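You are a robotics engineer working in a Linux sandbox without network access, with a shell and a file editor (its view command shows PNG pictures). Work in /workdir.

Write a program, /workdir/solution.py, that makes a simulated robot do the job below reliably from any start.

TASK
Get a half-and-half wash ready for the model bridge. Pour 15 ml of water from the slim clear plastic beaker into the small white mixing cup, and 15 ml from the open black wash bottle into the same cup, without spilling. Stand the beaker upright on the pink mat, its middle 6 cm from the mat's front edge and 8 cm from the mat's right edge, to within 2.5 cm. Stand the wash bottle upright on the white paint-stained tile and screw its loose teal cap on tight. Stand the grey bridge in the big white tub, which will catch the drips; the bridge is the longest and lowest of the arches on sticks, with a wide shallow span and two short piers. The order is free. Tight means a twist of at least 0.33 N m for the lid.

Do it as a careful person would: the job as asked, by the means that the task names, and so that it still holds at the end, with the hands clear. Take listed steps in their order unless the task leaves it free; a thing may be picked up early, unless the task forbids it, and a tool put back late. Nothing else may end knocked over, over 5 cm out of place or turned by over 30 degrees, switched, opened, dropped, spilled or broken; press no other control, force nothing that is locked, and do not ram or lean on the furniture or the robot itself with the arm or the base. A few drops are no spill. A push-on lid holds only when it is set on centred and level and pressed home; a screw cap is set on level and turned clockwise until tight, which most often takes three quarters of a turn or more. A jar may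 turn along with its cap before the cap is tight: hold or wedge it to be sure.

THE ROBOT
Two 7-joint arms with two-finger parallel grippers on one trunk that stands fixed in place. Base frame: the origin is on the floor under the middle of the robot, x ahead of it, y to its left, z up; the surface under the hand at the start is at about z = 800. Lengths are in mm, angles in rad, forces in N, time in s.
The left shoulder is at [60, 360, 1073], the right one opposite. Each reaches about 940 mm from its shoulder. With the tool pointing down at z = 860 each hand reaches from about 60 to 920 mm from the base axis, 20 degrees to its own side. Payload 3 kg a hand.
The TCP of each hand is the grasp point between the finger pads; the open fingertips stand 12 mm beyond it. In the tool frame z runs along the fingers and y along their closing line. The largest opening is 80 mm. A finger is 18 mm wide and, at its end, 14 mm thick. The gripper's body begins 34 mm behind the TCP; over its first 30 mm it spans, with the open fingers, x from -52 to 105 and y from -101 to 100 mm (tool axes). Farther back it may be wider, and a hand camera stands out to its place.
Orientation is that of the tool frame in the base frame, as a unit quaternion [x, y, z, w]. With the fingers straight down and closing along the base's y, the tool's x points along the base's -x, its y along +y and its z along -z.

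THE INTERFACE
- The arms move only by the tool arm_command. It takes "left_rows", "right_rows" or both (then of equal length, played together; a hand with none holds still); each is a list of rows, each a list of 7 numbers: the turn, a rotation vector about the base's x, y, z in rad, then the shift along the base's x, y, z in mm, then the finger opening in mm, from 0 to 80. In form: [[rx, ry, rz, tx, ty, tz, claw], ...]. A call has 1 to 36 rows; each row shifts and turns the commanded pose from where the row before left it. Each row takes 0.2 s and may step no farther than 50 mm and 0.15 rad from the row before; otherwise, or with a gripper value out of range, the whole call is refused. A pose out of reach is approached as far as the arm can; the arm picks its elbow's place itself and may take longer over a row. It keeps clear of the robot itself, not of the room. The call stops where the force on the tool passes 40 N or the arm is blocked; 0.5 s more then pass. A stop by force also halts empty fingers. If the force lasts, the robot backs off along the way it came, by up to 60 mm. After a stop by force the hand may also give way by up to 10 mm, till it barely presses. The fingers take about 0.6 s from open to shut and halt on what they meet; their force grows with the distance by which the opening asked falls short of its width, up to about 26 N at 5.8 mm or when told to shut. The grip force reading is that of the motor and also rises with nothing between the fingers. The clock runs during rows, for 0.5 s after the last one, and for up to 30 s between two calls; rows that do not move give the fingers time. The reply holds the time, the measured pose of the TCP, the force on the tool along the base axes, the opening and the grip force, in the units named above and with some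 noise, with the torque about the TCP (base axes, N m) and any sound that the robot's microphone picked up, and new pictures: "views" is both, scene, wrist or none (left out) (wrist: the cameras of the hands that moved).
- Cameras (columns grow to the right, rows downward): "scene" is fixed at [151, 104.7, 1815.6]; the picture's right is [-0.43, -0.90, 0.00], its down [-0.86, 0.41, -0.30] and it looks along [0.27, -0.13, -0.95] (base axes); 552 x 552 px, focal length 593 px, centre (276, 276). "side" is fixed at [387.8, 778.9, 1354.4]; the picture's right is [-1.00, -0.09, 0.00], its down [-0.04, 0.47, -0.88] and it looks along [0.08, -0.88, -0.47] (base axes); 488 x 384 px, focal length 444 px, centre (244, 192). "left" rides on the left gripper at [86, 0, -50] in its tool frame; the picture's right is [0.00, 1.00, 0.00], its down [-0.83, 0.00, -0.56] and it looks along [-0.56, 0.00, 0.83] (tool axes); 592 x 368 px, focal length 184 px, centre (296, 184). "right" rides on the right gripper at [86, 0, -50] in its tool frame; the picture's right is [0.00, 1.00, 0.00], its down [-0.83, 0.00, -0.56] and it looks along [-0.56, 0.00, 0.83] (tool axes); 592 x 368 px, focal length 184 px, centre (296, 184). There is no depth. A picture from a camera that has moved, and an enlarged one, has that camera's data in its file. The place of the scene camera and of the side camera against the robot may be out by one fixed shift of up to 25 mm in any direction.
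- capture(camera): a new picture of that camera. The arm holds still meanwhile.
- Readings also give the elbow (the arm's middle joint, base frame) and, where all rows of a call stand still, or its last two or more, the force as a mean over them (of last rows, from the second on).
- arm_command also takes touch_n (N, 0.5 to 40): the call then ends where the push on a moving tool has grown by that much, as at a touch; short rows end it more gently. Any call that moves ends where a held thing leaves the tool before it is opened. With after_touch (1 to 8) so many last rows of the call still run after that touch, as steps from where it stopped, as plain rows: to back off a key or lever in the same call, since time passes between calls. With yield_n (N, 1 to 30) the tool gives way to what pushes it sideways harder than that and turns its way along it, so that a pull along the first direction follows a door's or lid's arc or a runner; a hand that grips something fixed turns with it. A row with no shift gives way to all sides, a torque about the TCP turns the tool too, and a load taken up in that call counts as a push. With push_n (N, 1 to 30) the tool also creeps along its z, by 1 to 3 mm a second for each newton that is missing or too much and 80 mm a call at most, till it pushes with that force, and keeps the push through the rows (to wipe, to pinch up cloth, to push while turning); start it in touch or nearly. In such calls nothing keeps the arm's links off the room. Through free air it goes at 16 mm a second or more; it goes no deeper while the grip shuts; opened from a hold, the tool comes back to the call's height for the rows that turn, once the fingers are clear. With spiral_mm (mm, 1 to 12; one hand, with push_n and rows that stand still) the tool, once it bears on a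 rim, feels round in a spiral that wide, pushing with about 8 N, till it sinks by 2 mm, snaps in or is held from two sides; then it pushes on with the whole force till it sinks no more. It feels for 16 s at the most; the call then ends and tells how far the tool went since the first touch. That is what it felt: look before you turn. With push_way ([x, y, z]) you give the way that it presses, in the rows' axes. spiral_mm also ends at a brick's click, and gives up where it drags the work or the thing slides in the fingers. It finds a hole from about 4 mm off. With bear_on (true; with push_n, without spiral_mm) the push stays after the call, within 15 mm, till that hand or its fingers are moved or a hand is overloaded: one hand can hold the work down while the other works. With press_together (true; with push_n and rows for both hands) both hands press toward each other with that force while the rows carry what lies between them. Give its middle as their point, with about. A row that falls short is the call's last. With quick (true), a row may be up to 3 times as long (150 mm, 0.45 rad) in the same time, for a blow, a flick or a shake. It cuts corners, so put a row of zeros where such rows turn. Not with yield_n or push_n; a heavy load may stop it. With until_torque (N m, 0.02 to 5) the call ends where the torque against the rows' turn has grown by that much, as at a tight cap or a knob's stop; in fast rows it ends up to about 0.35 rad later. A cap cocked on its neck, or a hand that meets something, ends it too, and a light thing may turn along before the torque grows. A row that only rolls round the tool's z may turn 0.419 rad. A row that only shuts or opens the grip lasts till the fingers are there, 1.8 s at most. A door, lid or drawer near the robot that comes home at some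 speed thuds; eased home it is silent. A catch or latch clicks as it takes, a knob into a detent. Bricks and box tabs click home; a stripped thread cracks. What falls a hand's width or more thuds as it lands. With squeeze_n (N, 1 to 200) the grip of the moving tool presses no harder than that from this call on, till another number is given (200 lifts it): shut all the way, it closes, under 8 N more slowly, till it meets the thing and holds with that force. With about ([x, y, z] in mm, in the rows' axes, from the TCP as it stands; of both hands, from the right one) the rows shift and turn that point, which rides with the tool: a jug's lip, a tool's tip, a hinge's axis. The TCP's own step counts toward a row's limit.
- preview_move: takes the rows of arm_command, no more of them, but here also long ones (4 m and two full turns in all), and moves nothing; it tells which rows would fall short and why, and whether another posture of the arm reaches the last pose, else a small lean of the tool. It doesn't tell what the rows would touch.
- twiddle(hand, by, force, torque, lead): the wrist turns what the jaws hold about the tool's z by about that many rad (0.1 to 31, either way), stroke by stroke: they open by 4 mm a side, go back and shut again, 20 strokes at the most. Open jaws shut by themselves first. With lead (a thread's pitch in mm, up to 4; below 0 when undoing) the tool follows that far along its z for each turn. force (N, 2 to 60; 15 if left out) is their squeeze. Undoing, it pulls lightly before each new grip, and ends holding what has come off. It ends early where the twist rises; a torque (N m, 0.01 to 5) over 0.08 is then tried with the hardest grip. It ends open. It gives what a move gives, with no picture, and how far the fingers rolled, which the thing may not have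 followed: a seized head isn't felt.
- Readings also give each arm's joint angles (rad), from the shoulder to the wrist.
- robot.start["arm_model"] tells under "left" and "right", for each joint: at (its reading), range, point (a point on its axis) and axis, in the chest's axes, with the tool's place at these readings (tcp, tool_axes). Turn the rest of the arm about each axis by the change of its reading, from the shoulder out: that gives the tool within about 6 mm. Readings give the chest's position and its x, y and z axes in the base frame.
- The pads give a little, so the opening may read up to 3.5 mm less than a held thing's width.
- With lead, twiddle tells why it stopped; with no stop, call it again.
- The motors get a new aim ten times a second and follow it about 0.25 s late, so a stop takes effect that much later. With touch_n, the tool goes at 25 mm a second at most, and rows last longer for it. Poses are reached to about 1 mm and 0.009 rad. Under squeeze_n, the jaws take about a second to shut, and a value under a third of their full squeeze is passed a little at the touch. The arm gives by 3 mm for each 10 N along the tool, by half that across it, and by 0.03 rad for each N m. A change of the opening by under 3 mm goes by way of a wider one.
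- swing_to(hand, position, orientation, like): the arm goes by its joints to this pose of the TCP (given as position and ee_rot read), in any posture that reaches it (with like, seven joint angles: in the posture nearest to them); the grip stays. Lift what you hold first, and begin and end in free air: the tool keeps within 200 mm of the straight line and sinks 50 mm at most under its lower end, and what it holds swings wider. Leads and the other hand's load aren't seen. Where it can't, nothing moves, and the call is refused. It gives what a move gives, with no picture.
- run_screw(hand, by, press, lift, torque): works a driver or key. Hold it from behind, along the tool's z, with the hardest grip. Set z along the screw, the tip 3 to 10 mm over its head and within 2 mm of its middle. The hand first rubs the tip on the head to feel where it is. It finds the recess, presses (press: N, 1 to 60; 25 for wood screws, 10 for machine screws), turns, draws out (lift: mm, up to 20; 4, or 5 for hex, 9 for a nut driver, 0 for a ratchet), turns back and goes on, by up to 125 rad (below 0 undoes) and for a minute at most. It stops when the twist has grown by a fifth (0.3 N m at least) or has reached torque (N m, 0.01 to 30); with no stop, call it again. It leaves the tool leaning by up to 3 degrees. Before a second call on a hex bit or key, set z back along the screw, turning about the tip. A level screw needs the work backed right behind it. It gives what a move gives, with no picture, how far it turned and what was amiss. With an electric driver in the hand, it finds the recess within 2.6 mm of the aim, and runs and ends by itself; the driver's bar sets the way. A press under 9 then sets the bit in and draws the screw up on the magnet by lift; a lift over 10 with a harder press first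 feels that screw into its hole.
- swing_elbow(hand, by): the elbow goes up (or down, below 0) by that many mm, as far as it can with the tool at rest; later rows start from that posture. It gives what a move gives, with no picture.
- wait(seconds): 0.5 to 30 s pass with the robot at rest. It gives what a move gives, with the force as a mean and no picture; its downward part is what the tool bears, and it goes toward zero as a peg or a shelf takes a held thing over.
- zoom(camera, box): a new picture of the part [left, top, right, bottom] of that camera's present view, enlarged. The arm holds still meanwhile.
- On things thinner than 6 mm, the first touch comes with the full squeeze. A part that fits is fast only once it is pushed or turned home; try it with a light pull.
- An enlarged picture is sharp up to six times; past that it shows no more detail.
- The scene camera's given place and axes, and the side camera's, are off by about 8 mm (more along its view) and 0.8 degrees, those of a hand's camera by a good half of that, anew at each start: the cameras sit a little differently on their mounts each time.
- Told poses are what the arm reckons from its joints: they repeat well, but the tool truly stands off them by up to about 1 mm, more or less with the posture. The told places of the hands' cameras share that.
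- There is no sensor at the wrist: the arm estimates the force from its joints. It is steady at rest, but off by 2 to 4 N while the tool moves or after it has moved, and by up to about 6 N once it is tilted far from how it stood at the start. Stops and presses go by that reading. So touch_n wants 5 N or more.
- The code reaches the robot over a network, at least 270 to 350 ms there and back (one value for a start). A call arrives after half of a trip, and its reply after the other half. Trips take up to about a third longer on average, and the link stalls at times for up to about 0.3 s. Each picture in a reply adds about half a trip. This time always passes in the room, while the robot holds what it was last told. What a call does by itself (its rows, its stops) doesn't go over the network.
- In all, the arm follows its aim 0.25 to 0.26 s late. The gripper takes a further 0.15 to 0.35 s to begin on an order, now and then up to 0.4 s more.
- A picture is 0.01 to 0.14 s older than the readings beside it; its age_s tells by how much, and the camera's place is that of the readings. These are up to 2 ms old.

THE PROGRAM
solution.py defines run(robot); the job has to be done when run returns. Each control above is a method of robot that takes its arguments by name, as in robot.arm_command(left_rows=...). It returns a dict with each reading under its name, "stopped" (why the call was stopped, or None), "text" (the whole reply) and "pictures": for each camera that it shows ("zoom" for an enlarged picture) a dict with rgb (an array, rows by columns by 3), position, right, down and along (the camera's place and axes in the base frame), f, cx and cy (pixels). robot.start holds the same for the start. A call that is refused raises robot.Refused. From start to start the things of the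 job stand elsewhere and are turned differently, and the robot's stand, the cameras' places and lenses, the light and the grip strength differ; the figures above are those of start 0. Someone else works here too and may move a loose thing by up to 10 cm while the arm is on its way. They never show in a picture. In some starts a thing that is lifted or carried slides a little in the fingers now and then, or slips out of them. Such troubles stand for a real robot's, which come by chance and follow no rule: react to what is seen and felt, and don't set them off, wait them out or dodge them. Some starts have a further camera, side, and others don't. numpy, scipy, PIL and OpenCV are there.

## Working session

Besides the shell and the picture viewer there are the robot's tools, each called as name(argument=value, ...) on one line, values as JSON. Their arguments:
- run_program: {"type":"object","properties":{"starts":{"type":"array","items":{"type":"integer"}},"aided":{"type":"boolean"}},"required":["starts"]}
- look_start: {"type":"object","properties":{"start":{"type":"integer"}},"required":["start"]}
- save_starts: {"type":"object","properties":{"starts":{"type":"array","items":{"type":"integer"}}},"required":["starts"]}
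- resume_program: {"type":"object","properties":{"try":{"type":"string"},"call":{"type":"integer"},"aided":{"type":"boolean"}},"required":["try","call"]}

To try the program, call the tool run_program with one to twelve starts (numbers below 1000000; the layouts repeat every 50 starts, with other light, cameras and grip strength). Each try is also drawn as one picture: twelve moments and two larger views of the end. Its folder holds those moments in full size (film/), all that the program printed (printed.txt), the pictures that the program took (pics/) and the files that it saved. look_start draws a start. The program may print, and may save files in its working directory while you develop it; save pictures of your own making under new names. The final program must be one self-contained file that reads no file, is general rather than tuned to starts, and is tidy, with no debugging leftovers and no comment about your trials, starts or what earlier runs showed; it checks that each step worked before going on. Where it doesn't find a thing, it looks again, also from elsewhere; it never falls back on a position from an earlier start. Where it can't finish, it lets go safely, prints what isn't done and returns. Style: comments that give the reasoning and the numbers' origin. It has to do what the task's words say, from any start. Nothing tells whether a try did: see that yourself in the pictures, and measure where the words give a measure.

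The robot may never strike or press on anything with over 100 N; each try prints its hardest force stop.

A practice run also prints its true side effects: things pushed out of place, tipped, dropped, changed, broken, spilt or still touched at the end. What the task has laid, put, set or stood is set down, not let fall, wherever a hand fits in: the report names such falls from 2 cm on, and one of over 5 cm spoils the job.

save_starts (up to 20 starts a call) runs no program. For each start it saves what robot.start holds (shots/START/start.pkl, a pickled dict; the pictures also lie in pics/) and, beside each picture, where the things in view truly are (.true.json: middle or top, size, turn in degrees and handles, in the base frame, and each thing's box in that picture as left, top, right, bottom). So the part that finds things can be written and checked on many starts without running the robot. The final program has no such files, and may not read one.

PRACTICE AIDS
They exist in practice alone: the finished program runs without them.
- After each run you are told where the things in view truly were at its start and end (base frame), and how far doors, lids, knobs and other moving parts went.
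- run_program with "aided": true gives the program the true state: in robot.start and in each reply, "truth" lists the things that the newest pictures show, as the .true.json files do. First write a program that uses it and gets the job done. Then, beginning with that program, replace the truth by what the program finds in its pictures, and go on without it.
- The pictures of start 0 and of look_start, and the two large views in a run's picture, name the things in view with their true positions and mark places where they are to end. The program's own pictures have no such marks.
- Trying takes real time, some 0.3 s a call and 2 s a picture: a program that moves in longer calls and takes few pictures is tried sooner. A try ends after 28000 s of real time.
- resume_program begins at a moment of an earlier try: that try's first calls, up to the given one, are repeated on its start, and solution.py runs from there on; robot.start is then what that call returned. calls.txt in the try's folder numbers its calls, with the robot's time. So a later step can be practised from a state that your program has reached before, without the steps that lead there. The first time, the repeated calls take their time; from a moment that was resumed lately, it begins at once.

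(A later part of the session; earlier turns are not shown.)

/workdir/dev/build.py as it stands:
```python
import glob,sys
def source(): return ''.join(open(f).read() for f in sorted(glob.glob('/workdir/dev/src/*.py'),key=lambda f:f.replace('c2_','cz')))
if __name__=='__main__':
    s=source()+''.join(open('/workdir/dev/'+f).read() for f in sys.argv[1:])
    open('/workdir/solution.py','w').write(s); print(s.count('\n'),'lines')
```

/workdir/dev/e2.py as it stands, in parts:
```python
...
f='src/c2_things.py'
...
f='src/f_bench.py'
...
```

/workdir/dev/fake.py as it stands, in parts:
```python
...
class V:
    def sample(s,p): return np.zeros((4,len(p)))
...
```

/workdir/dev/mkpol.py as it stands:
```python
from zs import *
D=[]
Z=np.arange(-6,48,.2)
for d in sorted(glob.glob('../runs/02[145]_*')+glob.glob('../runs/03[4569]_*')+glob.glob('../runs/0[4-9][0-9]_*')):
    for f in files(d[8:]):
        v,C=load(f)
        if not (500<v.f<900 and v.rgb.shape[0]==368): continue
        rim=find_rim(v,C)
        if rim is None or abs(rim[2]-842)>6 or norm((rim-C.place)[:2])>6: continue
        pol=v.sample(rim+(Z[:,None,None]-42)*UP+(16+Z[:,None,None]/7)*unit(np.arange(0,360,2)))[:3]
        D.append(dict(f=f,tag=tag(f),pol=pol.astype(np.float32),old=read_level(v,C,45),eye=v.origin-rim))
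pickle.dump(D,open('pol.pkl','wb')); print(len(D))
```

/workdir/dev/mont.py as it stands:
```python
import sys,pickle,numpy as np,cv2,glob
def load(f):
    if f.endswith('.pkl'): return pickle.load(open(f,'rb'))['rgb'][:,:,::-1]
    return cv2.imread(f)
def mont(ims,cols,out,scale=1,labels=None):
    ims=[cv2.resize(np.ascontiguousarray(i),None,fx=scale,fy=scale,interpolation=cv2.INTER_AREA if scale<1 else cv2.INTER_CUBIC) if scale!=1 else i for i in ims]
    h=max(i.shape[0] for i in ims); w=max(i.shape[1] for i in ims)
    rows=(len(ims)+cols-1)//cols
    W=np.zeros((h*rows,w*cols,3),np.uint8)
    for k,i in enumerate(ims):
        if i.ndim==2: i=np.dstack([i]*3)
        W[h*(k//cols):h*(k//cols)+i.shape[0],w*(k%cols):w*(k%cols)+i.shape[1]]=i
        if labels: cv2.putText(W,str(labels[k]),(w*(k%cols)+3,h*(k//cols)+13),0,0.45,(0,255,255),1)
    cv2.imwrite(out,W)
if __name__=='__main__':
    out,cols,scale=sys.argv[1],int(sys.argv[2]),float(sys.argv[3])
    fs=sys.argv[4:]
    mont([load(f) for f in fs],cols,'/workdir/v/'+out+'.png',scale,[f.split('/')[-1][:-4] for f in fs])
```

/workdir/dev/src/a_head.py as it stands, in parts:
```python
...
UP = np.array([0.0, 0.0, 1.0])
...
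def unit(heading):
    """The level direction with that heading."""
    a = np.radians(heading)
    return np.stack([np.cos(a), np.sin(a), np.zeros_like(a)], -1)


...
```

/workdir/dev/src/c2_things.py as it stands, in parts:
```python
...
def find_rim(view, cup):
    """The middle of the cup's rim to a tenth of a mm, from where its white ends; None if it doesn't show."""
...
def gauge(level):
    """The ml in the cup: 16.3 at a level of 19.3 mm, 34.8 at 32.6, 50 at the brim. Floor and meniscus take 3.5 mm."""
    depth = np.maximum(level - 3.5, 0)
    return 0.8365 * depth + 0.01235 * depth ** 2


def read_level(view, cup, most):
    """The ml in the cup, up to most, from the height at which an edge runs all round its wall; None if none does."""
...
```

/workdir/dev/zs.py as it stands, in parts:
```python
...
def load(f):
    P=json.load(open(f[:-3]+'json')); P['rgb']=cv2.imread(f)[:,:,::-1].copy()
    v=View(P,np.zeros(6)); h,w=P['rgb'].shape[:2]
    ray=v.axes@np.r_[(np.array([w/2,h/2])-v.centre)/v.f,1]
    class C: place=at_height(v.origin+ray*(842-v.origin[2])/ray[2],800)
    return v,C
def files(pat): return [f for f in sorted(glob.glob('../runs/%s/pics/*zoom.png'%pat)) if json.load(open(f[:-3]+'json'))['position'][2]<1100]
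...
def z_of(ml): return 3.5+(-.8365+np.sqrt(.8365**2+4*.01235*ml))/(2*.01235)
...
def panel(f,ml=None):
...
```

run_program(starts=[232,233,234,239,241,228], aided=true)

```text
start 232: the program ran to its end; ended at 315 s after 115 calls; force stops 0; side effects: water beaker is still touched; picture: runs/049_start232/film.png
truly, at the start (base frame, mm): water beaker middle [404.0, -160.0, 836.0], turned 178.0 degrees; mixing cup middle [480.0, -190.0, 821.0], turned 118.0 degrees; craft mat middle [850.0, 20.0, 792.0], turned -90.0 degrees; wash bottle middle [483.0, -88.0, 845.0], turned 118.0 degrees; palette tile middle [430.0, 67.0, 803.0], turned -60.0 degrees; low model bridge arch middle [821.0, 159.0, 810.0], turned -104.0 degrees; slop tub middle [368.0, 266.0, 840.0], turned 102.0 degrees; booth fan switch middle [756.0, 142.0, 1181.0], turned to -24.0 degrees (shut -24.0, open 24.0); booth light switch middle [770.0, 88.0, 1181.0], turned to 24.0 degrees (shut -24.0, open 24.0); left-hand brick wing wall middle [782.0, 324.0, 811.0], turned -121.0 degrees; left-hand stone wing wall middle [737.0, 385.0, 811.0], turned -85.0 degrees; right-hand stone wing wall middle [645.0, -32.0, 806.0], turned -88.0 degrees; lid middle [370.0, 170.0, 808.0], turned -90.0 degrees; stone tunnel portal middle [928.0, 255.0, 833.0], turned -92.0 degrees; brick tunnel portal middle [866.0, 362.0, 817.0], turned -63.0 degrees; left-hand stone wing wall middle [789.0, -27.0, 806.0], turned -94.0 degrees
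truly, at the end (base frame, mm): water beaker middle [522.0, -232.0, 856.0], turned 2.0 degrees; mixing cup middle [480.0, -190.0, 821.0], turned 118.0 degrees; craft mat middle [850.0, 20.0, 792.0], turned -90.0 degrees; wash bottle middle [495.0, -75.0, 845.0], turned 118.0 degrees; palette tile middle [430.0, 67.0, 803.0], turned -60.0 degrees; low model bridge arch middle [821.0, 159.0, 810.0], turned -104.0 degrees; slop tub middle [368.0, 266.0, 840.0], turned 102.0 degrees; left-hand brick wing wall middle [645.0, -174.0, 806.0], turned -87.0 degrees; right-hand brick wing wall middle [640.0, -104.0, 806.0], turned -93.0 degrees; flat paintbrush middle [705.0, -340.0, 806.0], turned 86.0 degrees; right-hand stone wing wall middle [645.0, -32.0, 806.0], turned -88.0 degrees; mixing cup middle [760.0, -390.0, 823.0], turned -70.0 degrees; left-hand brick wing wall middle [792.0, -188.0, 806.0], turned -92.0 degrees; right-hand stone wing wall middle [790.0, -123.0, 806.0], turned -87.0 degrees; left-hand stone wing wall middle [789.0, -27.0, 806.0], turned -94.0 degrees; rinse jar middle [810.0, -520.0, 842.0], turned -90.0 degrees
truly, parts that move: booth fan switch turns from -24 (shut) to 24 (open) degrees: -24 at the start, -24 to -24 on the way, -24 at the end; booth light switch turns from -24 (shut) to 24 (open) degrees: 24 at the start, 24 to 24 on the way, 24 at the end
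bo 5.4 5.5 7.0 7.1 7.0 | bo 13.5 15.4 15.6 15.5 15.4 | be 21.5 21.5 22.1 NONE None NONE None | be 29.7 30.5 30.8 30.2 31.4 |

start 233: the program ran to its end; ended at 316 s after 117 calls; force stops 0; side effects: water beaker is still touched; picture: runs/049_start233/film.png
truly, at the start (base frame, mm): water beaker middle [508.0, -208.0, 836.0], turned 151.0 degrees; mixing cup middle [325.0, -125.0, 821.0], turned 106.0 degrees; craft mat middle [850.0, 20.0, 792.0], turned -90.0 degrees; wash bottle middle [444.0, -56.0, 845.0], turned 37.0 degrees; palette tile middle [496.0, 91.0, 805.0], turned -29.0 degrees; low model bridge arch middle [821.0, 159.0, 810.0], turned -104.0 degrees; slop tub middle [454.0, 378.0, 840.0], turned 163.0 degrees; booth fan switch middle [756.0, 142.0, 1181.0], turned to -24.0 degrees (shut -24.0, open 24.0); booth light switch middle [770.0, 88.0, 1181.0], turned to 24.0 degrees (shut -24.0, open 24.0); flat paintbrush middle [705.0, -340.0, 806.0], turned 86.0 degrees; mixing cup middle [760.0, -390.0, 823.0], turned -70.0 degrees; left-hand brick wing wall middle [645.0, -174.0, 806.0], turned -87.0 degrees; left-hand brick wing wall middle [782.0, 323.0, 811.0], turned -121.0 degrees; left-hand stone wing wall middle [737.0, 385.0, 811.0], turned -85.0 degrees; right-hand brick wing wall middle [640.0, -105.0, 806.0], turned -93.0 degrees; stone tunnel portal middle [928.0, 255.0, 833.0], turned -92.0 degrees
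truly, at the end (base frame, mm): water beaker middle [366.0, -165.0, 857.0], turned 154.0 degrees; mixing cup middle [325.0, -125.0, 821.0], turned 106.0 degrees; craft mat middle [850.0, 20.0, 792.0], turned -90.0 degrees; wash bottle middle [390.0, -30.0, 845.0], turned -9.0 degrees; palette tile middle [496.0, 91.0, 805.0], turned -29.0 degrees; low model bridge arch middle [821.0, 159.0, 810.0], turned -104.0 degrees; slop tub middle [454.0, 378.0, 840.0], turned 163.0 degrees; left-hand brick wing wall middle [645.0, -174.0, 806.0], turned -87.0 degrees; right-hand brick wing wall middle [640.0, -105.0, 806.0], turned -93.0 degrees; lid middle [370.0, 170.0, 808.0], turned -90.0 degrees; right-hand stone wing wall middle [645.0, -32.0, 806.0], turned -88.0 degrees; flat paintbrush middle [705.0, -340.0, 806.0], turned 86.0 degrees; sponge middle [595.0, 650.0, 816.0]
truly, parts that move: booth fan switch turns from -24 (shut) to 24 (open) degrees: -24 at the start, -24 to -24 on the way, -24 at the end; booth light switch turns from -24 (shut) to 24 (open) degrees: 24 at the start, 24 to 24 on the way, 24 at the end; airbrush trigger slides from 0 (shut) to 4 (open) mm: -0 at the start, -0 to -0 on the way, -0 at the end
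bo 5.6 6.0 6.1 6.1 6.1 | bo 15.6 15.8 15.9 16.0 15.9 | be 20.2 21.0 21.5 22.3 21.8 | be 29.9 30.8 30.8 30.8 30.8 |

start 234: the program ran to its end; ended at 312 s after 115 calls; force stops 0; side effects: water beaker is still touched; picture: runs/049_start234/film.png
truly, at the start (base frame, mm): water beaker middle [454.0, -269.0, 836.0], turned 18.0 degrees; mixing cup middle [373.0, -317.0, 821.0], turned -66.0 degrees; craft mat middle [850.0, 70.0, 792.0], turned -90.0 degrees; wash bottle middle [338.0, -169.0, 845.0], turned -30.0 degrees; palette tile middle [393.0, -12.0, 803.0], turned 38.0 degrees; low model bridge arch middle [821.0, 209.0, 810.0], turned -104.0 degrees; slop tub middle [372.0, 459.0, 840.0], turned 112.0 degrees; booth fan switch middle [756.0, 192.0, 1181.0], turned to -24.0 degrees (shut -24.0, open 24.0); booth light switch middle [770.0, 138.0, 1181.0], turned to 24.0 degrees (shut -24.0, open 24.0); flat paintbrush middle [705.0, -290.0, 806.0], turned 86.0 degrees; mixing cup middle [760.0, -340.0, 823.0], turned -70.0 degrees; left-hand brick wing wall middle [645.0, -124.0, 806.0], turned -87.0 degrees; lid middle [370.0, 220.0, 808.0], turned -90.0 degrees; right-hand stone wing wall middle [645.0, 18.0, 806.0], turned -88.0 degrees; rinse jar middle [810.0, -470.0, 842.0], turned -90.0 degrees; left-hand brick wing wall middle [782.0, 374.0, 811.0], turned -121.0 degrees
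truly, at the end (base frame, mm): water beaker middle [429.0, -301.0, 858.0], turned 18.0 degrees; mixing cup middle [373.0, -317.0, 821.0], turned -66.0 degrees; craft mat middle [850.0, 70.0, 792.0], turned -90.0 degrees; wash bottle middle [358.0, -166.0, 845.0], turned -60.0 degrees; palette tile middle [393.0, -12.0, 803.0], turned 38.0 degrees; low model bridge arch middle [821.0, 209.0, 810.0], turned -104.0 degrees; slop tub middle [372.0, 459.0, 840.0], turned 112.0 degrees; flat paintbrush middle [705.0, -290.0, 806.0], turned 86.0 degrees; left-hand brick wing wall middle [645.0, -124.0, 806.0], turned -87.0 degrees; mixing cup middle [760.0, -340.0, 823.0], turned -70.0 degrees; right-hand brick wing wall middle [640.0, -54.0, 806.0], turned -93.0 degrees; right-hand stone wing wall middle [645.0, 18.0, 806.0], turned -88.0 degrees; rinse jar middle [810.0, -470.0, 842.0], turned -90.0 degrees; left-hand brick wing wall middle [792.0, -138.0, 806.0], turned -92.0 degrees; sponge middle [595.0, 700.0, 816.0]
truly, parts that move: booth fan switch turns from -24 (shut) to 24 (open) degrees: -24 at the start, -24 to -24 on the way, -24 at the end; booth light switch turns from -24 (shut) to 24 (open) degrees: 24 at the start, 24 to 24 on the way, 24 at the end; airbrush trigger slides from 0 (shut) to 4 (open) mm: -0 at the start, -0 to -0 on the way, -0 at the end
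bo 6.6 6.7 6.8 6.9 6.9 | bo 15.9 16.1 16.1 16.1 16.1 | be 20.1 20.3 20.5 20.5 20.5 | be 28.8 29.9 29.9 30.2 30.8 |

start 239: the program ran to its end; ended at 316 s after 115 calls; force stops 0; side effects: water beaker is still touched; picture: runs/049_start239/film.png
truly, at the start (base frame, mm): water beaker middle [399.0, -371.0, 836.0], turned 10.0 degrees; mixing cup middle [438.0, -216.0, 821.0], turned -144.0 degrees; craft mat middle [900.0, 70.0, 792.0], turned -90.0 degrees; wash bottle middle [473.0, 2.0, 845.0], turned 146.0 degrees; palette tile middle [550.0, 153.0, 805.0], turned -55.0 degrees; low model bridge arch middle [871.0, 209.0, 810.0], turned -104.0 degrees; slop tub middle [490.0, 359.0, 840.0], turned 49.0 degrees; booth fan switch middle [806.0, 192.0, 1181.0], turned to -24.0 degrees (shut -24.0, open 24.0); booth light switch middle [820.0, 138.0, 1181.0], turned to 24.0 degrees (shut -24.0, open 24.0); lid middle [420.0, 220.0, 808.0], turned -90.0 degrees; flat paintbrush middle [755.0, -290.0, 806.0], turned 86.0 degrees; mixing cup middle [810.0, -340.0, 823.0], turned -70.0 degrees; left-hand brick wing wall middle [695.0, -124.0, 806.0], turned -87.0 degrees; airbrush trigger middle [717.0, 600.0, 893.0], slid to -0.0 (shut 0.0, open 4.0); left-hand stone wing wall middle [787.0, 435.0, 811.0], turned -85.0 degrees; left-hand brick wing wall middle [832.0, 374.0, 811.0], turned -121.0 degrees
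truly, at the end (base frame, mm): water beaker middle [466.0, -266.0, 858.0], turned -31.0 degrees; mixing cup middle [438.0, -216.0, 821.0], turned -144.0 degrees; craft mat middle [900.0, 70.0, 792.0], turned -90.0 degrees; wash bottle middle [515.0, -44.0, 845.0], turned -168.0 degrees; palette tile middle [550.0, 153.0, 805.0], turned -55.0 degrees; low model bridge arch middle [871.0, 209.0, 810.0], turned -104.0 degrees; slop tub middle [490.0, 359.0, 840.0], turned 49.0 degrees; flat paintbrush middle [755.0, -290.0, 806.0], turned 86.0 degrees; left-hand brick wing wall middle [695.0, -124.0, 806.0], turned -87.0 degrees; right-hand brick wing wall middle [690.0, -54.0, 806.0], turned -93.0 degrees; mixing cup middle [810.0, -340.0, 823.0], turned -70.0 degrees; right-hand stone wing wall middle [695.0, 18.0, 806.0], turned -88.0 degrees; left-hand brick wing wall middle [842.0, -138.0, 806.0], turned -92.0 degrees
truly, parts that move: booth fan switch turns from -24 (shut) to 24 (open) degrees: -24 at the start, -24 to -24 on the way, -24 at the end; booth light switch turns from -24 (shut) to 24 (open) degrees: 24 at the start, 24 to 24 on the way, 24 at the end; airbrush trigger slides from 0 (shut) to 4 (open) mm: -0 at the start, -0 to -0 on the way, -0 at the end; top bench drawer unit drawer slides from 0 (shut) to 475 (open) mm: 0 at the start, 0 to 0 on the way, 0 at the end
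bo 5.6 6.1 6.4 6.4 6.4 | bo 14.3 15.1 15.4 15.4 15.4 | be 21.3 22.1 22.6 22.6 22.6 | be 29.9 30.2 30.5 30.8 30.5 |

start 241: the program ran to its end; ended at 331 s after 118 calls; force stops 0; side effects: water beaker is still touched; picture: runs/049_start241/film.png
truly, at the start (base frame, mm): water beaker middle [410.0, -152.0, 836.0], turned 168.0 degrees; mixing cup middle [408.0, -70.0, 821.0], turned -56.0 degrees; craft mat middle [900.0, 70.0, 792.0], turned -90.0 degrees; wash bottle middle [547.0, -192.0, 845.0], turned 51.0 degrees; palette tile middle [384.0, 127.0, 803.0], turned 76.0 degrees; low model bridge arch middle [872.0, 209.0, 810.0], turned -104.0 degrees; slop tub middle [544.0, 181.0, 840.0], turned 176.0 degrees; booth fan switch middle [806.0, 192.0, 1181.0], turned to -24.0 degrees (shut -24.0, open 24.0); booth light switch middle [820.0, 138.0, 1181.0], turned to 24.0 degrees (shut -24.0, open 24.0); flat paintbrush middle [755.0, -290.0, 806.0], turned 86.0 degrees; lid middle [420.0, 220.0, 808.0], turned -90.0 degrees; right-hand stone wing wall middle [695.0, 18.0, 806.0], turned -88.0 degrees; left-hand brick wing wall middle [695.0, -124.0, 806.0], turned -87.0 degrees; mixing cup middle [810.0, -340.0, 823.0], turned -70.0 degrees; right-hand brick wing wall middle [690.0, -55.0, 806.0], turned -93.0 degrees
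truly, at the end (base frame, mm): water beaker middle [408.0, -128.0, 858.0], turned 155.0 degrees; mixing cup middle [408.0, -70.0, 821.0], turned -56.0 degrees; craft mat middle [900.0, 70.0, 792.0], turned -90.0 degrees; wash bottle middle [531.0, -105.0, 845.0], turned 66.0 degrees; palette tile middle [384.0, 127.0, 803.0], turned 76.0 degrees; low model bridge arch middle [872.0, 209.0, 810.0], turned -104.0 degrees; slop tub middle [544.0, 181.0, 840.0], turned 176.0 degrees; left-hand brick wing wall middle [695.0, -124.0, 806.0], turned -87.0 degrees; right-hand brick wing wall middle [690.0, -55.0, 806.0], turned -93.0 degrees; lid middle [420.0, 220.0, 808.0], turned -90.0 degrees; right-hand stone wing wall middle [695.0, 18.0, 806.0], turned -88.0 degrees; flat paintbrush middle [755.0, -290.0, 806.0], turned 86.0 degrees
truly, parts that move: booth fan switch turns from -24 (shut) to 24 (open) degrees: -24 at the start, -24 to -24 on the way, -24 at the end; booth light switch turns from -24 (shut) to 24 (open) degrees: 24 at the start, 24 to 24 on the way, 24 at the end; airbrush trigger slides from 0 (shut) to 4 (open) mm: -0 at the start, -0 to -0 on the way, -0 at the end
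bo 6.9 7.5 7.7 7.7 7.7 | bo 15.2 15.6 15.6 15.5 15.5 | be 17.0 17.2 17.3 17.3 17.3 | be 27.9 28.8 29.1 29.4 29.4 |

start 228: the program ran to its end; ended at 321 s after 115 calls; force stops 0; side effects: water beaker is still touched; picture: runs/049_start228/film.png
truly, at the start (base frame, mm): water beaker middle [440.0, -275.0, 836.0], turned -10.0 degrees; mixing cup middle [344.0, -297.0, 821.0], turned -53.0 degrees; craft mat middle [850.0, 20.0, 792.0], turned -90.0 degrees; wash bottle middle [513.0, -164.0, 845.0], turned -80.0 degrees; palette tile middle [379.0, -94.0, 803.0], turned 174.0 degrees; low model bridge arch middle [821.0, 159.0, 810.0], turned -104.0 degrees; slop tub middle [433.0, 351.0, 840.0], turned 104.0 degrees; lid middle [370.0, 170.0, 808.0], turned -90.0 degrees; flat paintbrush middle [705.0, -340.0, 806.0], turned 86.0 degrees; left-hand brick wing wall middle [645.0, -174.0, 806.0], turned -87.0 degrees; mixing cup middle [760.0, -390.0, 823.0], turned -70.0 degrees; booth fan switch middle [756.0, 142.0, 1181.0], turned to -24.0 degrees (shut -24.0, open 24.0); booth light switch middle [770.0, 88.0, 1181.0], turned to 24.0 degrees (shut -24.0, open 24.0); right-hand brick wing wall middle [640.0, -105.0, 806.0], turned -93.0 degrees
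truly, at the end (base frame, mm): water beaker middle [402.0, -297.0, 856.0], turned -11.0 degrees; mixing cup middle [344.0, -297.0, 821.0], turned -53.0 degrees; craft mat middle [850.0, 20.0, 792.0], turned -90.0 degrees; wash bottle middle [328.0, 62.0, 845.0], turned -109.0 degrees; palette tile middle [379.0, -94.0, 803.0], turned 174.0 degrees; low model bridge arch middle [821.0, 159.0, 810.0], turned -104.0 degrees; slop tub middle [433.0, 351.0, 840.0], turned 104.0 degrees; left-hand brick wing wall middle [645.0, -174.0, 806.0], turned -87.0 degrees; flat paintbrush middle [705.0, -340.0, 806.0], turned 86.0 degrees; right-hand brick wing wall middle [640.0, -105.0, 806.0], turned -93.0 degrees; mixing cup middle [760.0, -390.0, 823.0], turned -70.0 degrees; right-hand stone wing wall middle [645.0, -32.0, 806.0], turned -88.0 degrees; left-hand brick wing wall middle [792.0, -188.0, 806.0], turned -92.0 degrees; sponge middle [595.0, 650.0, 816.0]
truly, parts that move: booth fan switch turns from -24 (shut) to 24 (open) degrees: -24 at the start, -24 to -24 on the way, -24 at the end; booth light switch turns from -24 (shut) to 24 (open) degrees: 24 at the start, 24 to 24 on the way, 24 at the end; airbrush trigger slides from 0 (shut) to 4 (open) mm: -0 at the start, -0 to -0 on the way, -0 at the end
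bo 4.7 4.3 3.6 0.7 0.5 | bo 15.1 15.1 15.5 16.3 16.2 | be 21.3 21.5 22.3 22.1 22.1 | be 27.6 28.2 29.1 29.1 29.1 |
```

```bash
cd /workdir/dev; cat > sh2.py <<'EOF'
from zs import *
F=[files('049*%d'%s) for s in (232,233,234,239,241,228)]
P=[panel(f[k]) for k in (3,8,13,18) for f in F]
mont([p[0] for p in P],6,'../v/p.png',1,[p[1] for p in P])
EOF
python3 sh2.py
```

```text
(no output)
```

View /workdir/v/p.png

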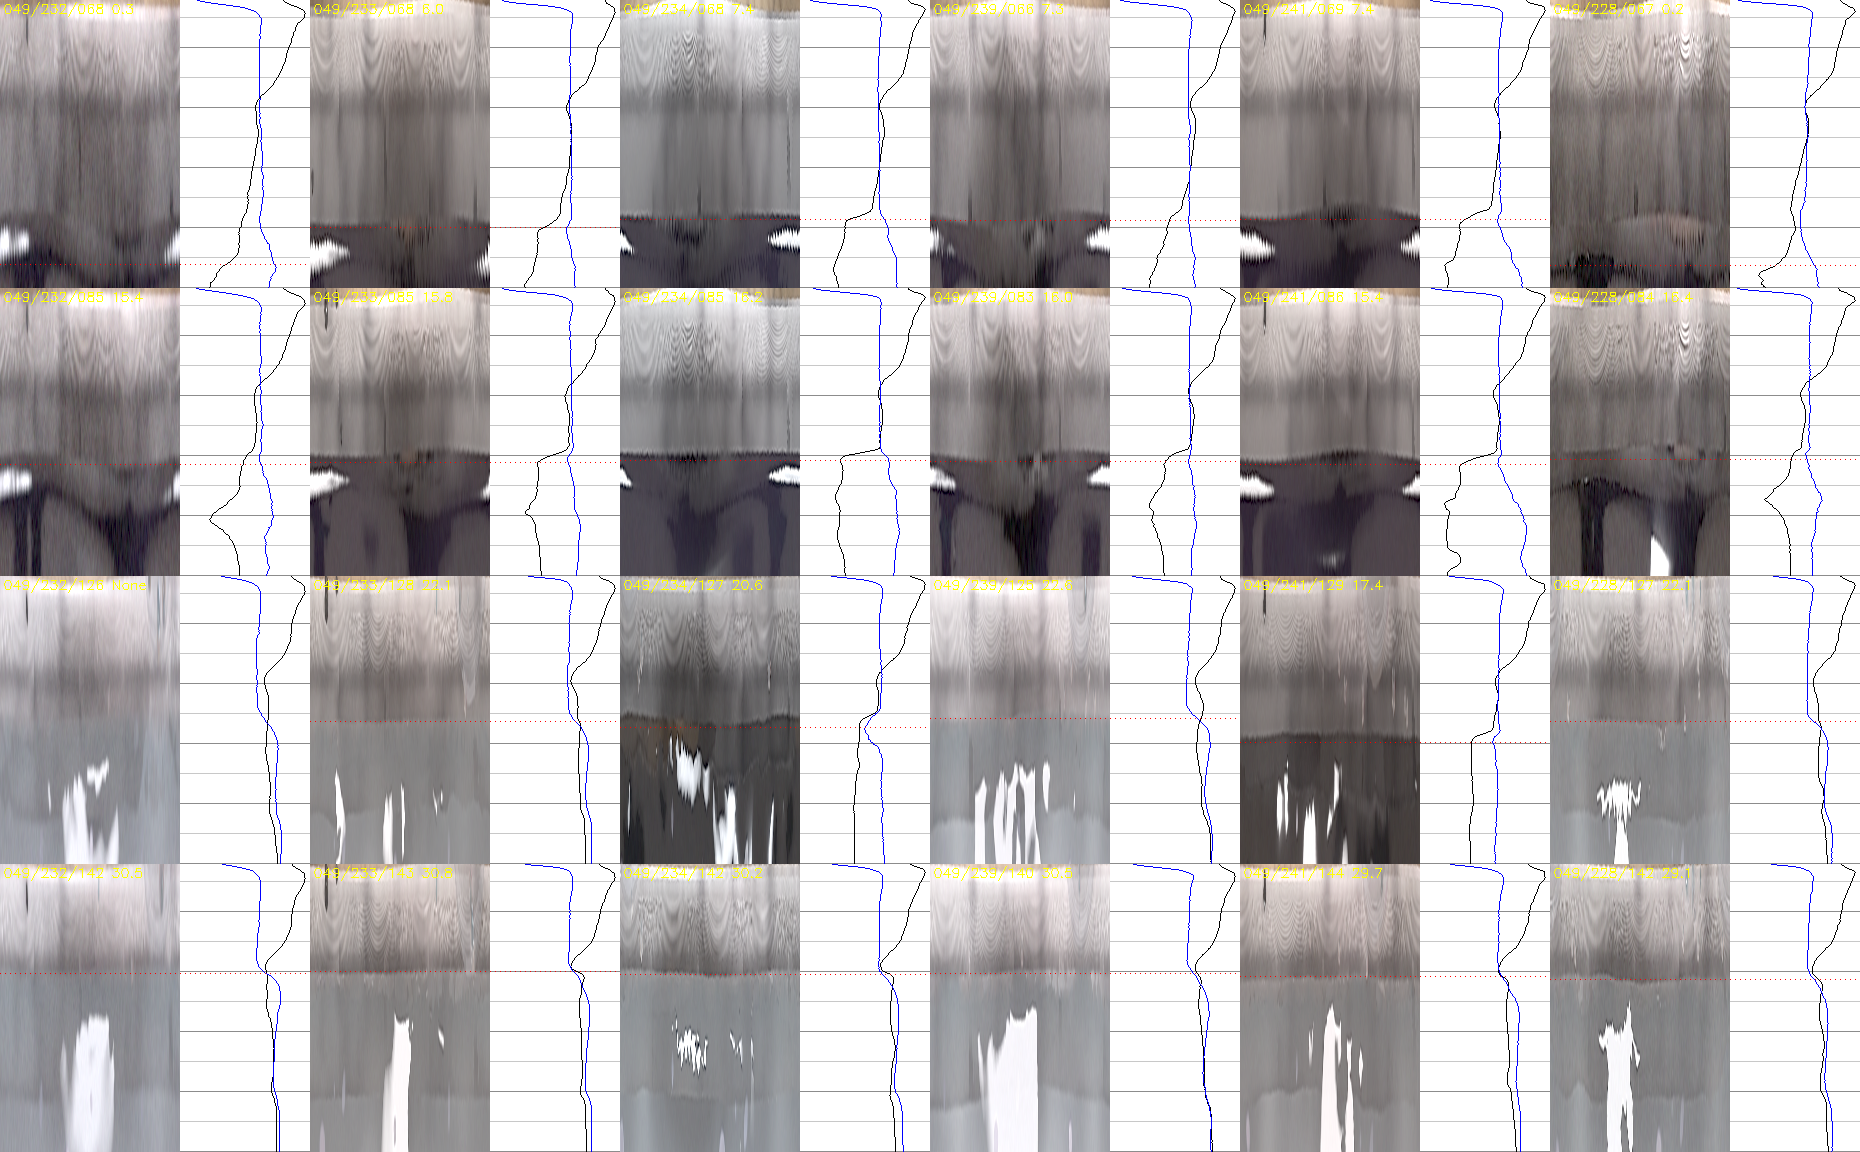

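```bash
cd /workdir/dev; python3 mkpol.py; cat > ev5.py <<'EOF'
from ev2 import *
def A(d,h=3,q=50,most=45):
    F=d['pol'][1]; z=Z[h:-h]; S=np.percentile(F[:-2*h]-F[2*h:],q,1); S[(z<2)|(gauge(z)>most)]=0
    w=np.maximum(S-.6*S.max(),0)*(np.abs(z-z[S.argmax()])<2.5)
    return gauge(w@z/w.sum()),S.max()
def pale(d): return np.median(d['pol'][0,238])-np.median(d['pol'][0,40])
if __name__=='__main__':
  for run,L in itertools.groupby(D,key=lambda d:d['tag'][:7]):
    if run<'041' or run[:3] in('045','046'): continue
    L=list(L); o=[]
    if run[:3]=='049': L=[d for k,d in enumerate(L) if k%5 in(0,2)]
    for d in L:
        a,s=A(d); a2,s2=A(d,q=75)
        if pale(d)>.9 or run[:3]=='049': o.append('%.1f~%.1f(%.0f)'%(d['old'] or 0,a,100*s)+'%.1f(%.0f)'%(a2,100*s2)*(run[:3]!='049'))
    print(run,*o)
EOF
python3 ev5.py
```

```text
492
041/216 5.0~4.3(9)4.7(13) 14.7~12.8(10)13.0(14)
041/217 7.9~4.6(8)4.8(13) 16.5~13.4(7)13.5(11)
041/219 6.0~4.9(10)5.1(13) 14.8~14.2(14)14.2(16)
041/222 3.7~5.4(4)5.8(12) 15.5~13.3(4)13.9(11)
041/223 4.3~3.7(5)4.2(12) 14.3~12.5(9)12.5(14)
041/225 6.6~5.4(14)5.4(17) 14.3~13.1(16)13.1(18)
043/222 3.7~5.2(3)5.4(11) 12.9~11.9(4)12.7(13) 16.2~14.2(4)14.6(8)
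043/225 5.6~4.8(11)4.6(15) 14.4~14.0(12)13.8(17) 19.7~19.4(9)19.2(12) 27.3~27.6(23)27.6(36)
043/227 6.5~5.4(13)5.3(18) 15.2~14.0(11)14.0(16) 17.7~17.3(9)17.4(14)
043/228 6.5~5.8(9)5.5(14) 14.3~13.5(10)13.2(16) 17.7~17.7(11)17.6(15)
043/229 5.9~4.7(8)4.7(11) 15.2~13.8(7)13.9(12) 28.3~28.1(17)28.3(27)
043/230 5.6~4.5(15)4.5(20) 13.9~13.3(14)13.1(20)
044/232 8.9~3.5(6)3.4(11) 16.7~14.2(4)15.0(8) 20.8~20.9(3)20.8(7) 25.3~25.3(6)25.5(11)
044/233 7.2~6.1(12)6.1(16) 14.7~14.0(13)14.0(16) 23.6~22.8(11)22.8(15) 25.8~24.4(4)25.4(20) 28.9~26.6(2)28.3(9)
044/234 7.5~5.7(8)5.4(14) 15.5~13.8(12)13.5(17) 17.6~17.6(9)17.5(17) 30.8~30.8(15)30.6(27)
044/235 5.5~4.3(14)4.2(16) 14.7~13.6(15)13.5(18)
044/236 0.0~1.4(5)0.6(9) 16.2~14.4(6)14.0(13) 34.4~33.5(5)33.5(15)
044/237 5.2~5.7(7)6.1(14) 15.5~13.9(8)13.8(16) 18.1~17.8(10)18.0(13) 31.2~29.4(2)30.1(8)
044/238 14.0~12.0(10)11.9(14)
044/241 6.2~4.7(9)4.7(12) 14.6~13.6(13)13.8(16) 17.8~17.6(10)17.6(12) 27.9~28.2(15)28.2(29)
047/232
048/222 4.8~5.9(5)6.2(12) 17.2~15.3(5)15.3(11)
048/228 11.4~4.1(9)4.0(14) 9.1~6.2(9)6.0(13) 8.9~8.5(7)8.3(12) 16.0~15.7(5)15.9(15) 20.0~19.8(9)19.6(12)
048/232 8.9~3.1(5)3.0(11) 16.0~12.4(8)12.2(13)
048/236 7.8~6.1(5)5.8(14) 12.2~10.3(5)9.8(11) 12.5~10.6(4)10.5(7) 13.9~12.6(2)12.5(5) 16.7~16.4(6)16.4(12)
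049/228 5.0~4.2(9) 4.4~4.3(3) 15.1~15.1(10) 16.3~15.4(5) 21.3~21.1(8) 21.8~21.6(5) 27.0~27.3(6) 28.8~28.2(4)
049/232 8.2~2.6(6) 7.6~3.0(3) 15.9~11.3(7) 15.6~11.7(4) 21.0~21.0(6) 21.8~21.7(3) 29.1~29.6(6) 30.2~30.3(5)
049/233 5.5~4.2(9) 5.9~4.2(4) 15.4~14.3(10) 15.8~14.5(4) 20.5~20.5(8) 21.8~21.2(4) 29.9~29.4(8) 30.5~30.3(4)
049/234 7.0~5.0(8) 7.4~5.5(4) 16.3~14.7(7) 16.2~14.7(4) 19.9~19.6(8) 20.5~19.3(3) 28.2~28.7(9) 29.9~29.3(5)
049/241 7.1~5.7(10) 7.3~6.1(4) 14.8~13.8(12) 15.4~14.3(6) 17.0~16.7(9) 17.4~17.1(3) 27.9~27.8(6) 29.4~28.6(3)
```

```bash
cd /workdir/dev; cat > ev6.py <<'EOF'
from ev5 import *
def pol(f):
    v,C=load(f); rim=find_rim(v,C)
    return dict(pol=v.sample(rim+(Z[:,None,None]-42)*UP+(16+Z[:,None,None]/7)*unit(np.arange(0,360,2)))[:3],old=read_level(v,C,45))
def B(d,k=0,q=50,h=3,thr=.07):
    F=d['pol'][0]+k*d['pol'][1]; z=Z[h:-h]; S=np.percentile(F[2*h:]-F[:-2*h],q,1)*3/h-np.interp(z,(30,33,37),(.02,.19,.04)); S[(z>29)|(z<2)]=0
    c=z[S>thr]
    if not len(c): return np.nan
    w=np.maximum(S,0)**2*(z>c[-1]-3)*(z<c[-1]+1); return gauge(.935*w@z/w.sum())
F=[[pol(f) for f in files('049*%d'%s)] for s in (232,233,234,239,241,228)]
np.set_printoptions(precision=1,suppress=True,linewidth=220)
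def show(n,g): print('%-10s'%n,*[np.array([g(f[5*j:5*j+5]) for f in F],float) for j in range(4)])
for t in(0,1,2):
  for q in(50,75,88): show('A t%d q%d'%(t,q),lambda L:A(L[t],q=q)[0])
for q in(50,75): show('Adiff %d'%q,lambda L:A(dict(pol=L[0]['pol']-L[3]['pol']),q=q)[0])
for t in(2,3):
  for k in(0,1):
    for q,thr in((50,.05),(75,.09)): show('B t%d k%d q%d'%(t,k,q),lambda L:B(L[t],k,q,3,thr))
EOF
python3 ev6.py
```

```text
A t0 q50   [2.6 4.2 5.  5.2 5.7 4.2] [11.3 14.3 14.7 14.  13.8 15.1] [21.  20.5 19.6 21.8 16.7 21.1] [29.6 29.4 28.7 29.9 27.8 27.3]
A t0 q75   [2.4 4.2 4.8 5.8 6.  4.2] [10.9 14.3 14.5 13.7 13.9 15.1] [21.5 20.5 19.5 22.1 16.6 21.1] [29.6 29.5 28.7 30.  28.  27.6]
A t0 q88   [2.2 4.2 4.8 5.6 6.3 4. ] [10.8 14.3 14.5 13.6 14.  15. ] [21.7 20.4 19.2 22.3 16.6 21. ] [29.7 29.5 28.8 30.2 28.1 27.8]
A t1 q50   [3.4 4.3 5.3 5.4 5.9 4.5] [11.7 14.4 14.8 14.3 14.  15.4] [21.4 20.8 19.6 21.9 16.9 21.4] [30.  29.7 29.  30.1 28.  27.8]
A t1 q75   [2.7 4.3 5.2 5.9 6.1 4.4] [11.5 14.4 14.6 14.  14.1 15.3] [21.7 20.8 19.7 22.3 16.9 21.4] [30.  30.  29.2 30.2 28.5 28. ]
A t1 q88   [2.3 4.3 5.  5.9 6.4 4.1] [11.2 14.4 14.8 14.  14.3 14.9] [21.8 20.7 18.5 22.6 16.8 21.1] [30.  30.  29.3 30.5 28.5 28.1]
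A t2 q50   [3.  4.2 5.5 5.3 6.1 4.3] [11.7 14.5 14.7 14.4 14.3 15.4] [21.7 21.2 19.3 22.1 17.1 21.6] [30.3 30.3 29.3 30.1 28.6 28.2]
A t2 q75   [2.8 4.2 5.5 5.8 6.3 3.9] [11.7 14.4 12.5 14.6 14.3 15.4] [21.9 21.3 19.3 22.5 17.1 21.6] [30.4 30.5 29.7 30.4 28.9 28.5]
A t2 q88   [2.7 4.1 3.4 5.9 6.5 1.4] [ 5.6 14.4 11.9 14.4 14.5 15. ] [22.  21.2 17.5 22.6 17.  21.5] [30.4 30.4 29.8 30.6 29.  28.6]
Adiff 50   [2.1 4.4 5.2 5.5 5.7 4.2] [11.1 14.3 14.9 13.  13.9 15.2] [20.9 20.3 19.9 21.3 16.6 20.9] [28.9 29.1 28.3 29.6 27.7 27. ]
Adiff 75   [2.3 4.2 4.9 5.4 6.1 4.3] [10.9 14.3 14.5 12.9 14.  15.1] [21.1 20.2 19.7 21.8 16.5 20.7] [29.2 29.2 28.4 29.7 27.7 27.5]
B t2 k0 q50 [2.9 5.7 7.1 6.9 7.2 4.7] [15.2 15.6 16.2 15.9 15.2 15.2] [ nan  nan 20.3  nan 17.2  nan] [nan nan nan nan nan nan]
B t2 k0 q75 [7.2 5.7 7.2 7.1 7.2 4.7] [15.4 15.7 16.2 15.9 15.1 15.8] [ nan  nan 20.8  nan 17.2  nan] [nan nan nan nan nan nan]
B t2 k1 q50 [1.8 5.8 7.3 7.  7.3 4.8] [15.5 15.7 16.2 16.1 15.3 15.7] [ nan  nan 20.4  nan 17.3  nan] [nan nan nan nan nan nan]
B t2 k1 q75 [7.5 5.8 7.3 7.2 7.3 4.7] [15.5 15.8 16.2 16.  15.2 16.2] [ nan  nan 20.8  nan 17.2  nan] [nan nan nan nan nan nan]
B t3 k0 q50 [6.6 6.  7.3 7.2 7.4 2.7] [15.1 15.8 16.2 16.  15.4 16.5] [ nan  nan 20.7  nan 17.4  nan] [nan nan nan nan nan nan]
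B t3 k0 q75 [7.5 5.9 7.3 7.3 7.4 3.5] [15.6 15.8 16.2 16.  15.2 16.5] [ nan  nan 21.   nan 17.3  nan] [nan nan nan nan nan nan]
B t3 k1 q50 [7.  6.  7.4 7.3 7.4 2.5] [15.2 15.8 16.2 16.  15.4 16.5] [ nan  nan 20.6  nan 17.4  nan] [nan nan nan nan nan nan]
B t3 k1 q75 [7.5 5.9 7.3 7.2 7.4 4.4] [15.6 15.8 16.2 15.9 15.2 16.5] [ nan  nan 20.9  nan 17.3  nan] [nan nan nan nan nan nan]
```

```bash
cd /workdir/dev; cat > ev7.py <<'EOF'
from ev5 import *
np.set_printoptions(precision=2,suppress=True,linewidth=220)
z=Z[3:-3]; R=[]
def S_(d,q=75): F=d['pol'][0]+d['pol'][1]; return np.percentile(F[6:]-F[:-6],q,1)
for d in D:
    if d['tag']<'034' or pale(d)<.9 or not d['old']: continue
    S=S_(d); S[z<z_of(A(d,q=75)[0])+8]=np.nan; R.append(S)
R=np.array(R); k=np.flatnonzero((z>15)&(z<40))[::7]
print(z[k].round(0))
for q in(50,95,100): print(np.nanpercentile(R[:,k],q,0))
print('pale',np.sort([pale(d) for d in D if d['tag']>'034'])[::8])
def pol(f):
    v,C=load(f); rim=find_rim(v,C)
    return dict(pol=v.sample(rim+(Z[:,None,None]-42)*UP+(16+Z[:,None,None]/7)*unit(np.arange(0,360,2)))[:3])
for s in (232,233,234,239,241,228):
    F=[pol(f) for f in files('049*%d'%s)[2::5]]
    print(s,S_(F[0])[(z>7)&(z<16)][::4],S_(F[1])[(z>17)&(z<24)][::4],np.array([A(d,q=75)[1] for d in F[2:]]),np.array([pale(d) for d in F]))
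print([(d['tag'],round(A(d,q=75)[1],3),round(float(pale(d)),2)) for d in D if d['old'] is None])
EOF
python3 ev7.py 2>&1 | grep -v Warn
```

```text
[15. 16. 18. 19. 21. 22. 23. 25. 26. 28. 29. 30. 32. 33. 35. 36. 37. 39.]
[ 0.06  0.05  0.05  0.04  0.04  0.04  0.04  0.03  0.02 -0.01 -0.04  0.05  0.15  0.23  0.19  0.14  0.11  0.1 ]
[0.08 0.08 0.07 0.08 0.08 0.08 0.07 0.07 0.05 0.03 0.01 0.11 0.2  0.27 0.22 0.17 0.15 0.15]
[0.09 0.12 0.13 0.2  0.5  0.11 0.08 0.08 0.06 0.06 0.03 0.14 0.21 0.29 0.24 0.21 0.18 0.17]
pale [-0.71 -0.07  0.12  0.29  0.32  0.34  0.36  0.36  0.37  0.38  0.39  0.4   0.41  0.42  0.49  0.52  1.09  1.13  1.18  1.21  1.25  1.28  1.31  1.35  1.37  1.39  1.41  1.45  1.48  1.5   1.53  1.58  1.62  1.64  1.67  1.69
  1.74  1.77  1.82  1.85  1.91  2.19  2.43]
232 [0.21 0.14 0.12 0.1  0.1  0.11 0.19 0.18 0.11 0.07 0.06 0.05] [0.11 0.13 0.17 0.26 0.3  0.18 0.08 0.05 0.05] [0.05 0.07] [1.7  1.2  0.39 0.39]
233 [0.05 0.03 0.07 0.2  0.42 0.38 0.16 0.06 0.04 0.04 0.04 0.04] [0.04 0.05 0.15 0.38 0.61 0.35 0.15 0.03 0.02] [0.05 0.06] [1.6  1.39 0.41 0.37]
234 [0.1  0.07 0.03 0.13 0.22 0.17 0.62 0.52 0.08 0.03 0.04 0.04] [0.02 0.02 0.04 0.1  0.81 0.69 0.09 0.01 0.02] [0.06 0.07] [1.66 1.49 1.25 0.36]
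239 [0.28 0.14 0.09 0.08 0.12 0.17 0.3  0.22 0.11 0.04 0.04 0.04] [0.13 0.12 0.13 0.24 0.47 0.33 0.13 0.04 0.05] [0.06 0.05] [1.63 1.29 0.28 0.26]
241 [0.21 0.11 0.09 0.05 0.08 0.27 0.62 0.42 0.21 0.09 0.06 0.04] [0.04 0.08 0.41 0.77 0.47 0.36 0.11 0.02 0.02] [0.06 0.05] [1.79 1.63 1.37 0.37]
228 [0.11 0.1  0.14 0.21 0.16 0.04 0.01 0.03 0.04 0.05 0.07 0.08] [0.14 0.1  0.11 0.2  0.19 0.28 0.12 0.06 0.07] [0.06 0.05] [1.76 1.1  0.36 0.33]
[('044/236/054', np.float32(0.091), 1.09), ('044/238/098', np.float32(0.025), 0.12), ('045/233/055', np.float32(0.021), 0.02), ('045/233/060', np.float32(0.022), -0.01), ('045/236/058', np.float32(0.024), -0.24), ('045/237/056', np.float32(0.015), 0.12), ('045/237/061', np.float32(0.021), -0.08), ('045/238/055', np.float32(0.029), -0.04), ('045/238/060', np.float32(0.033), -0.08), ('045/238/073', np.float32(0.025), -0.08), ('046/232/062', np.float32(0.028), -0.18), ('046/232/069', np.float32(0.051), -0.13), ('046/235/053', np.float32(0.012), -0.01), ('046/235/060', np.float32(0.013), -0.23), ('046/237/062', np.float32(0.021), -0.06), ('047/232/054', np.float32(0.034), -0.03), ('049/232/126', np.float32(0.039), 0.39), ('049/232/129', np.float32(0.038), 0.4)]
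```

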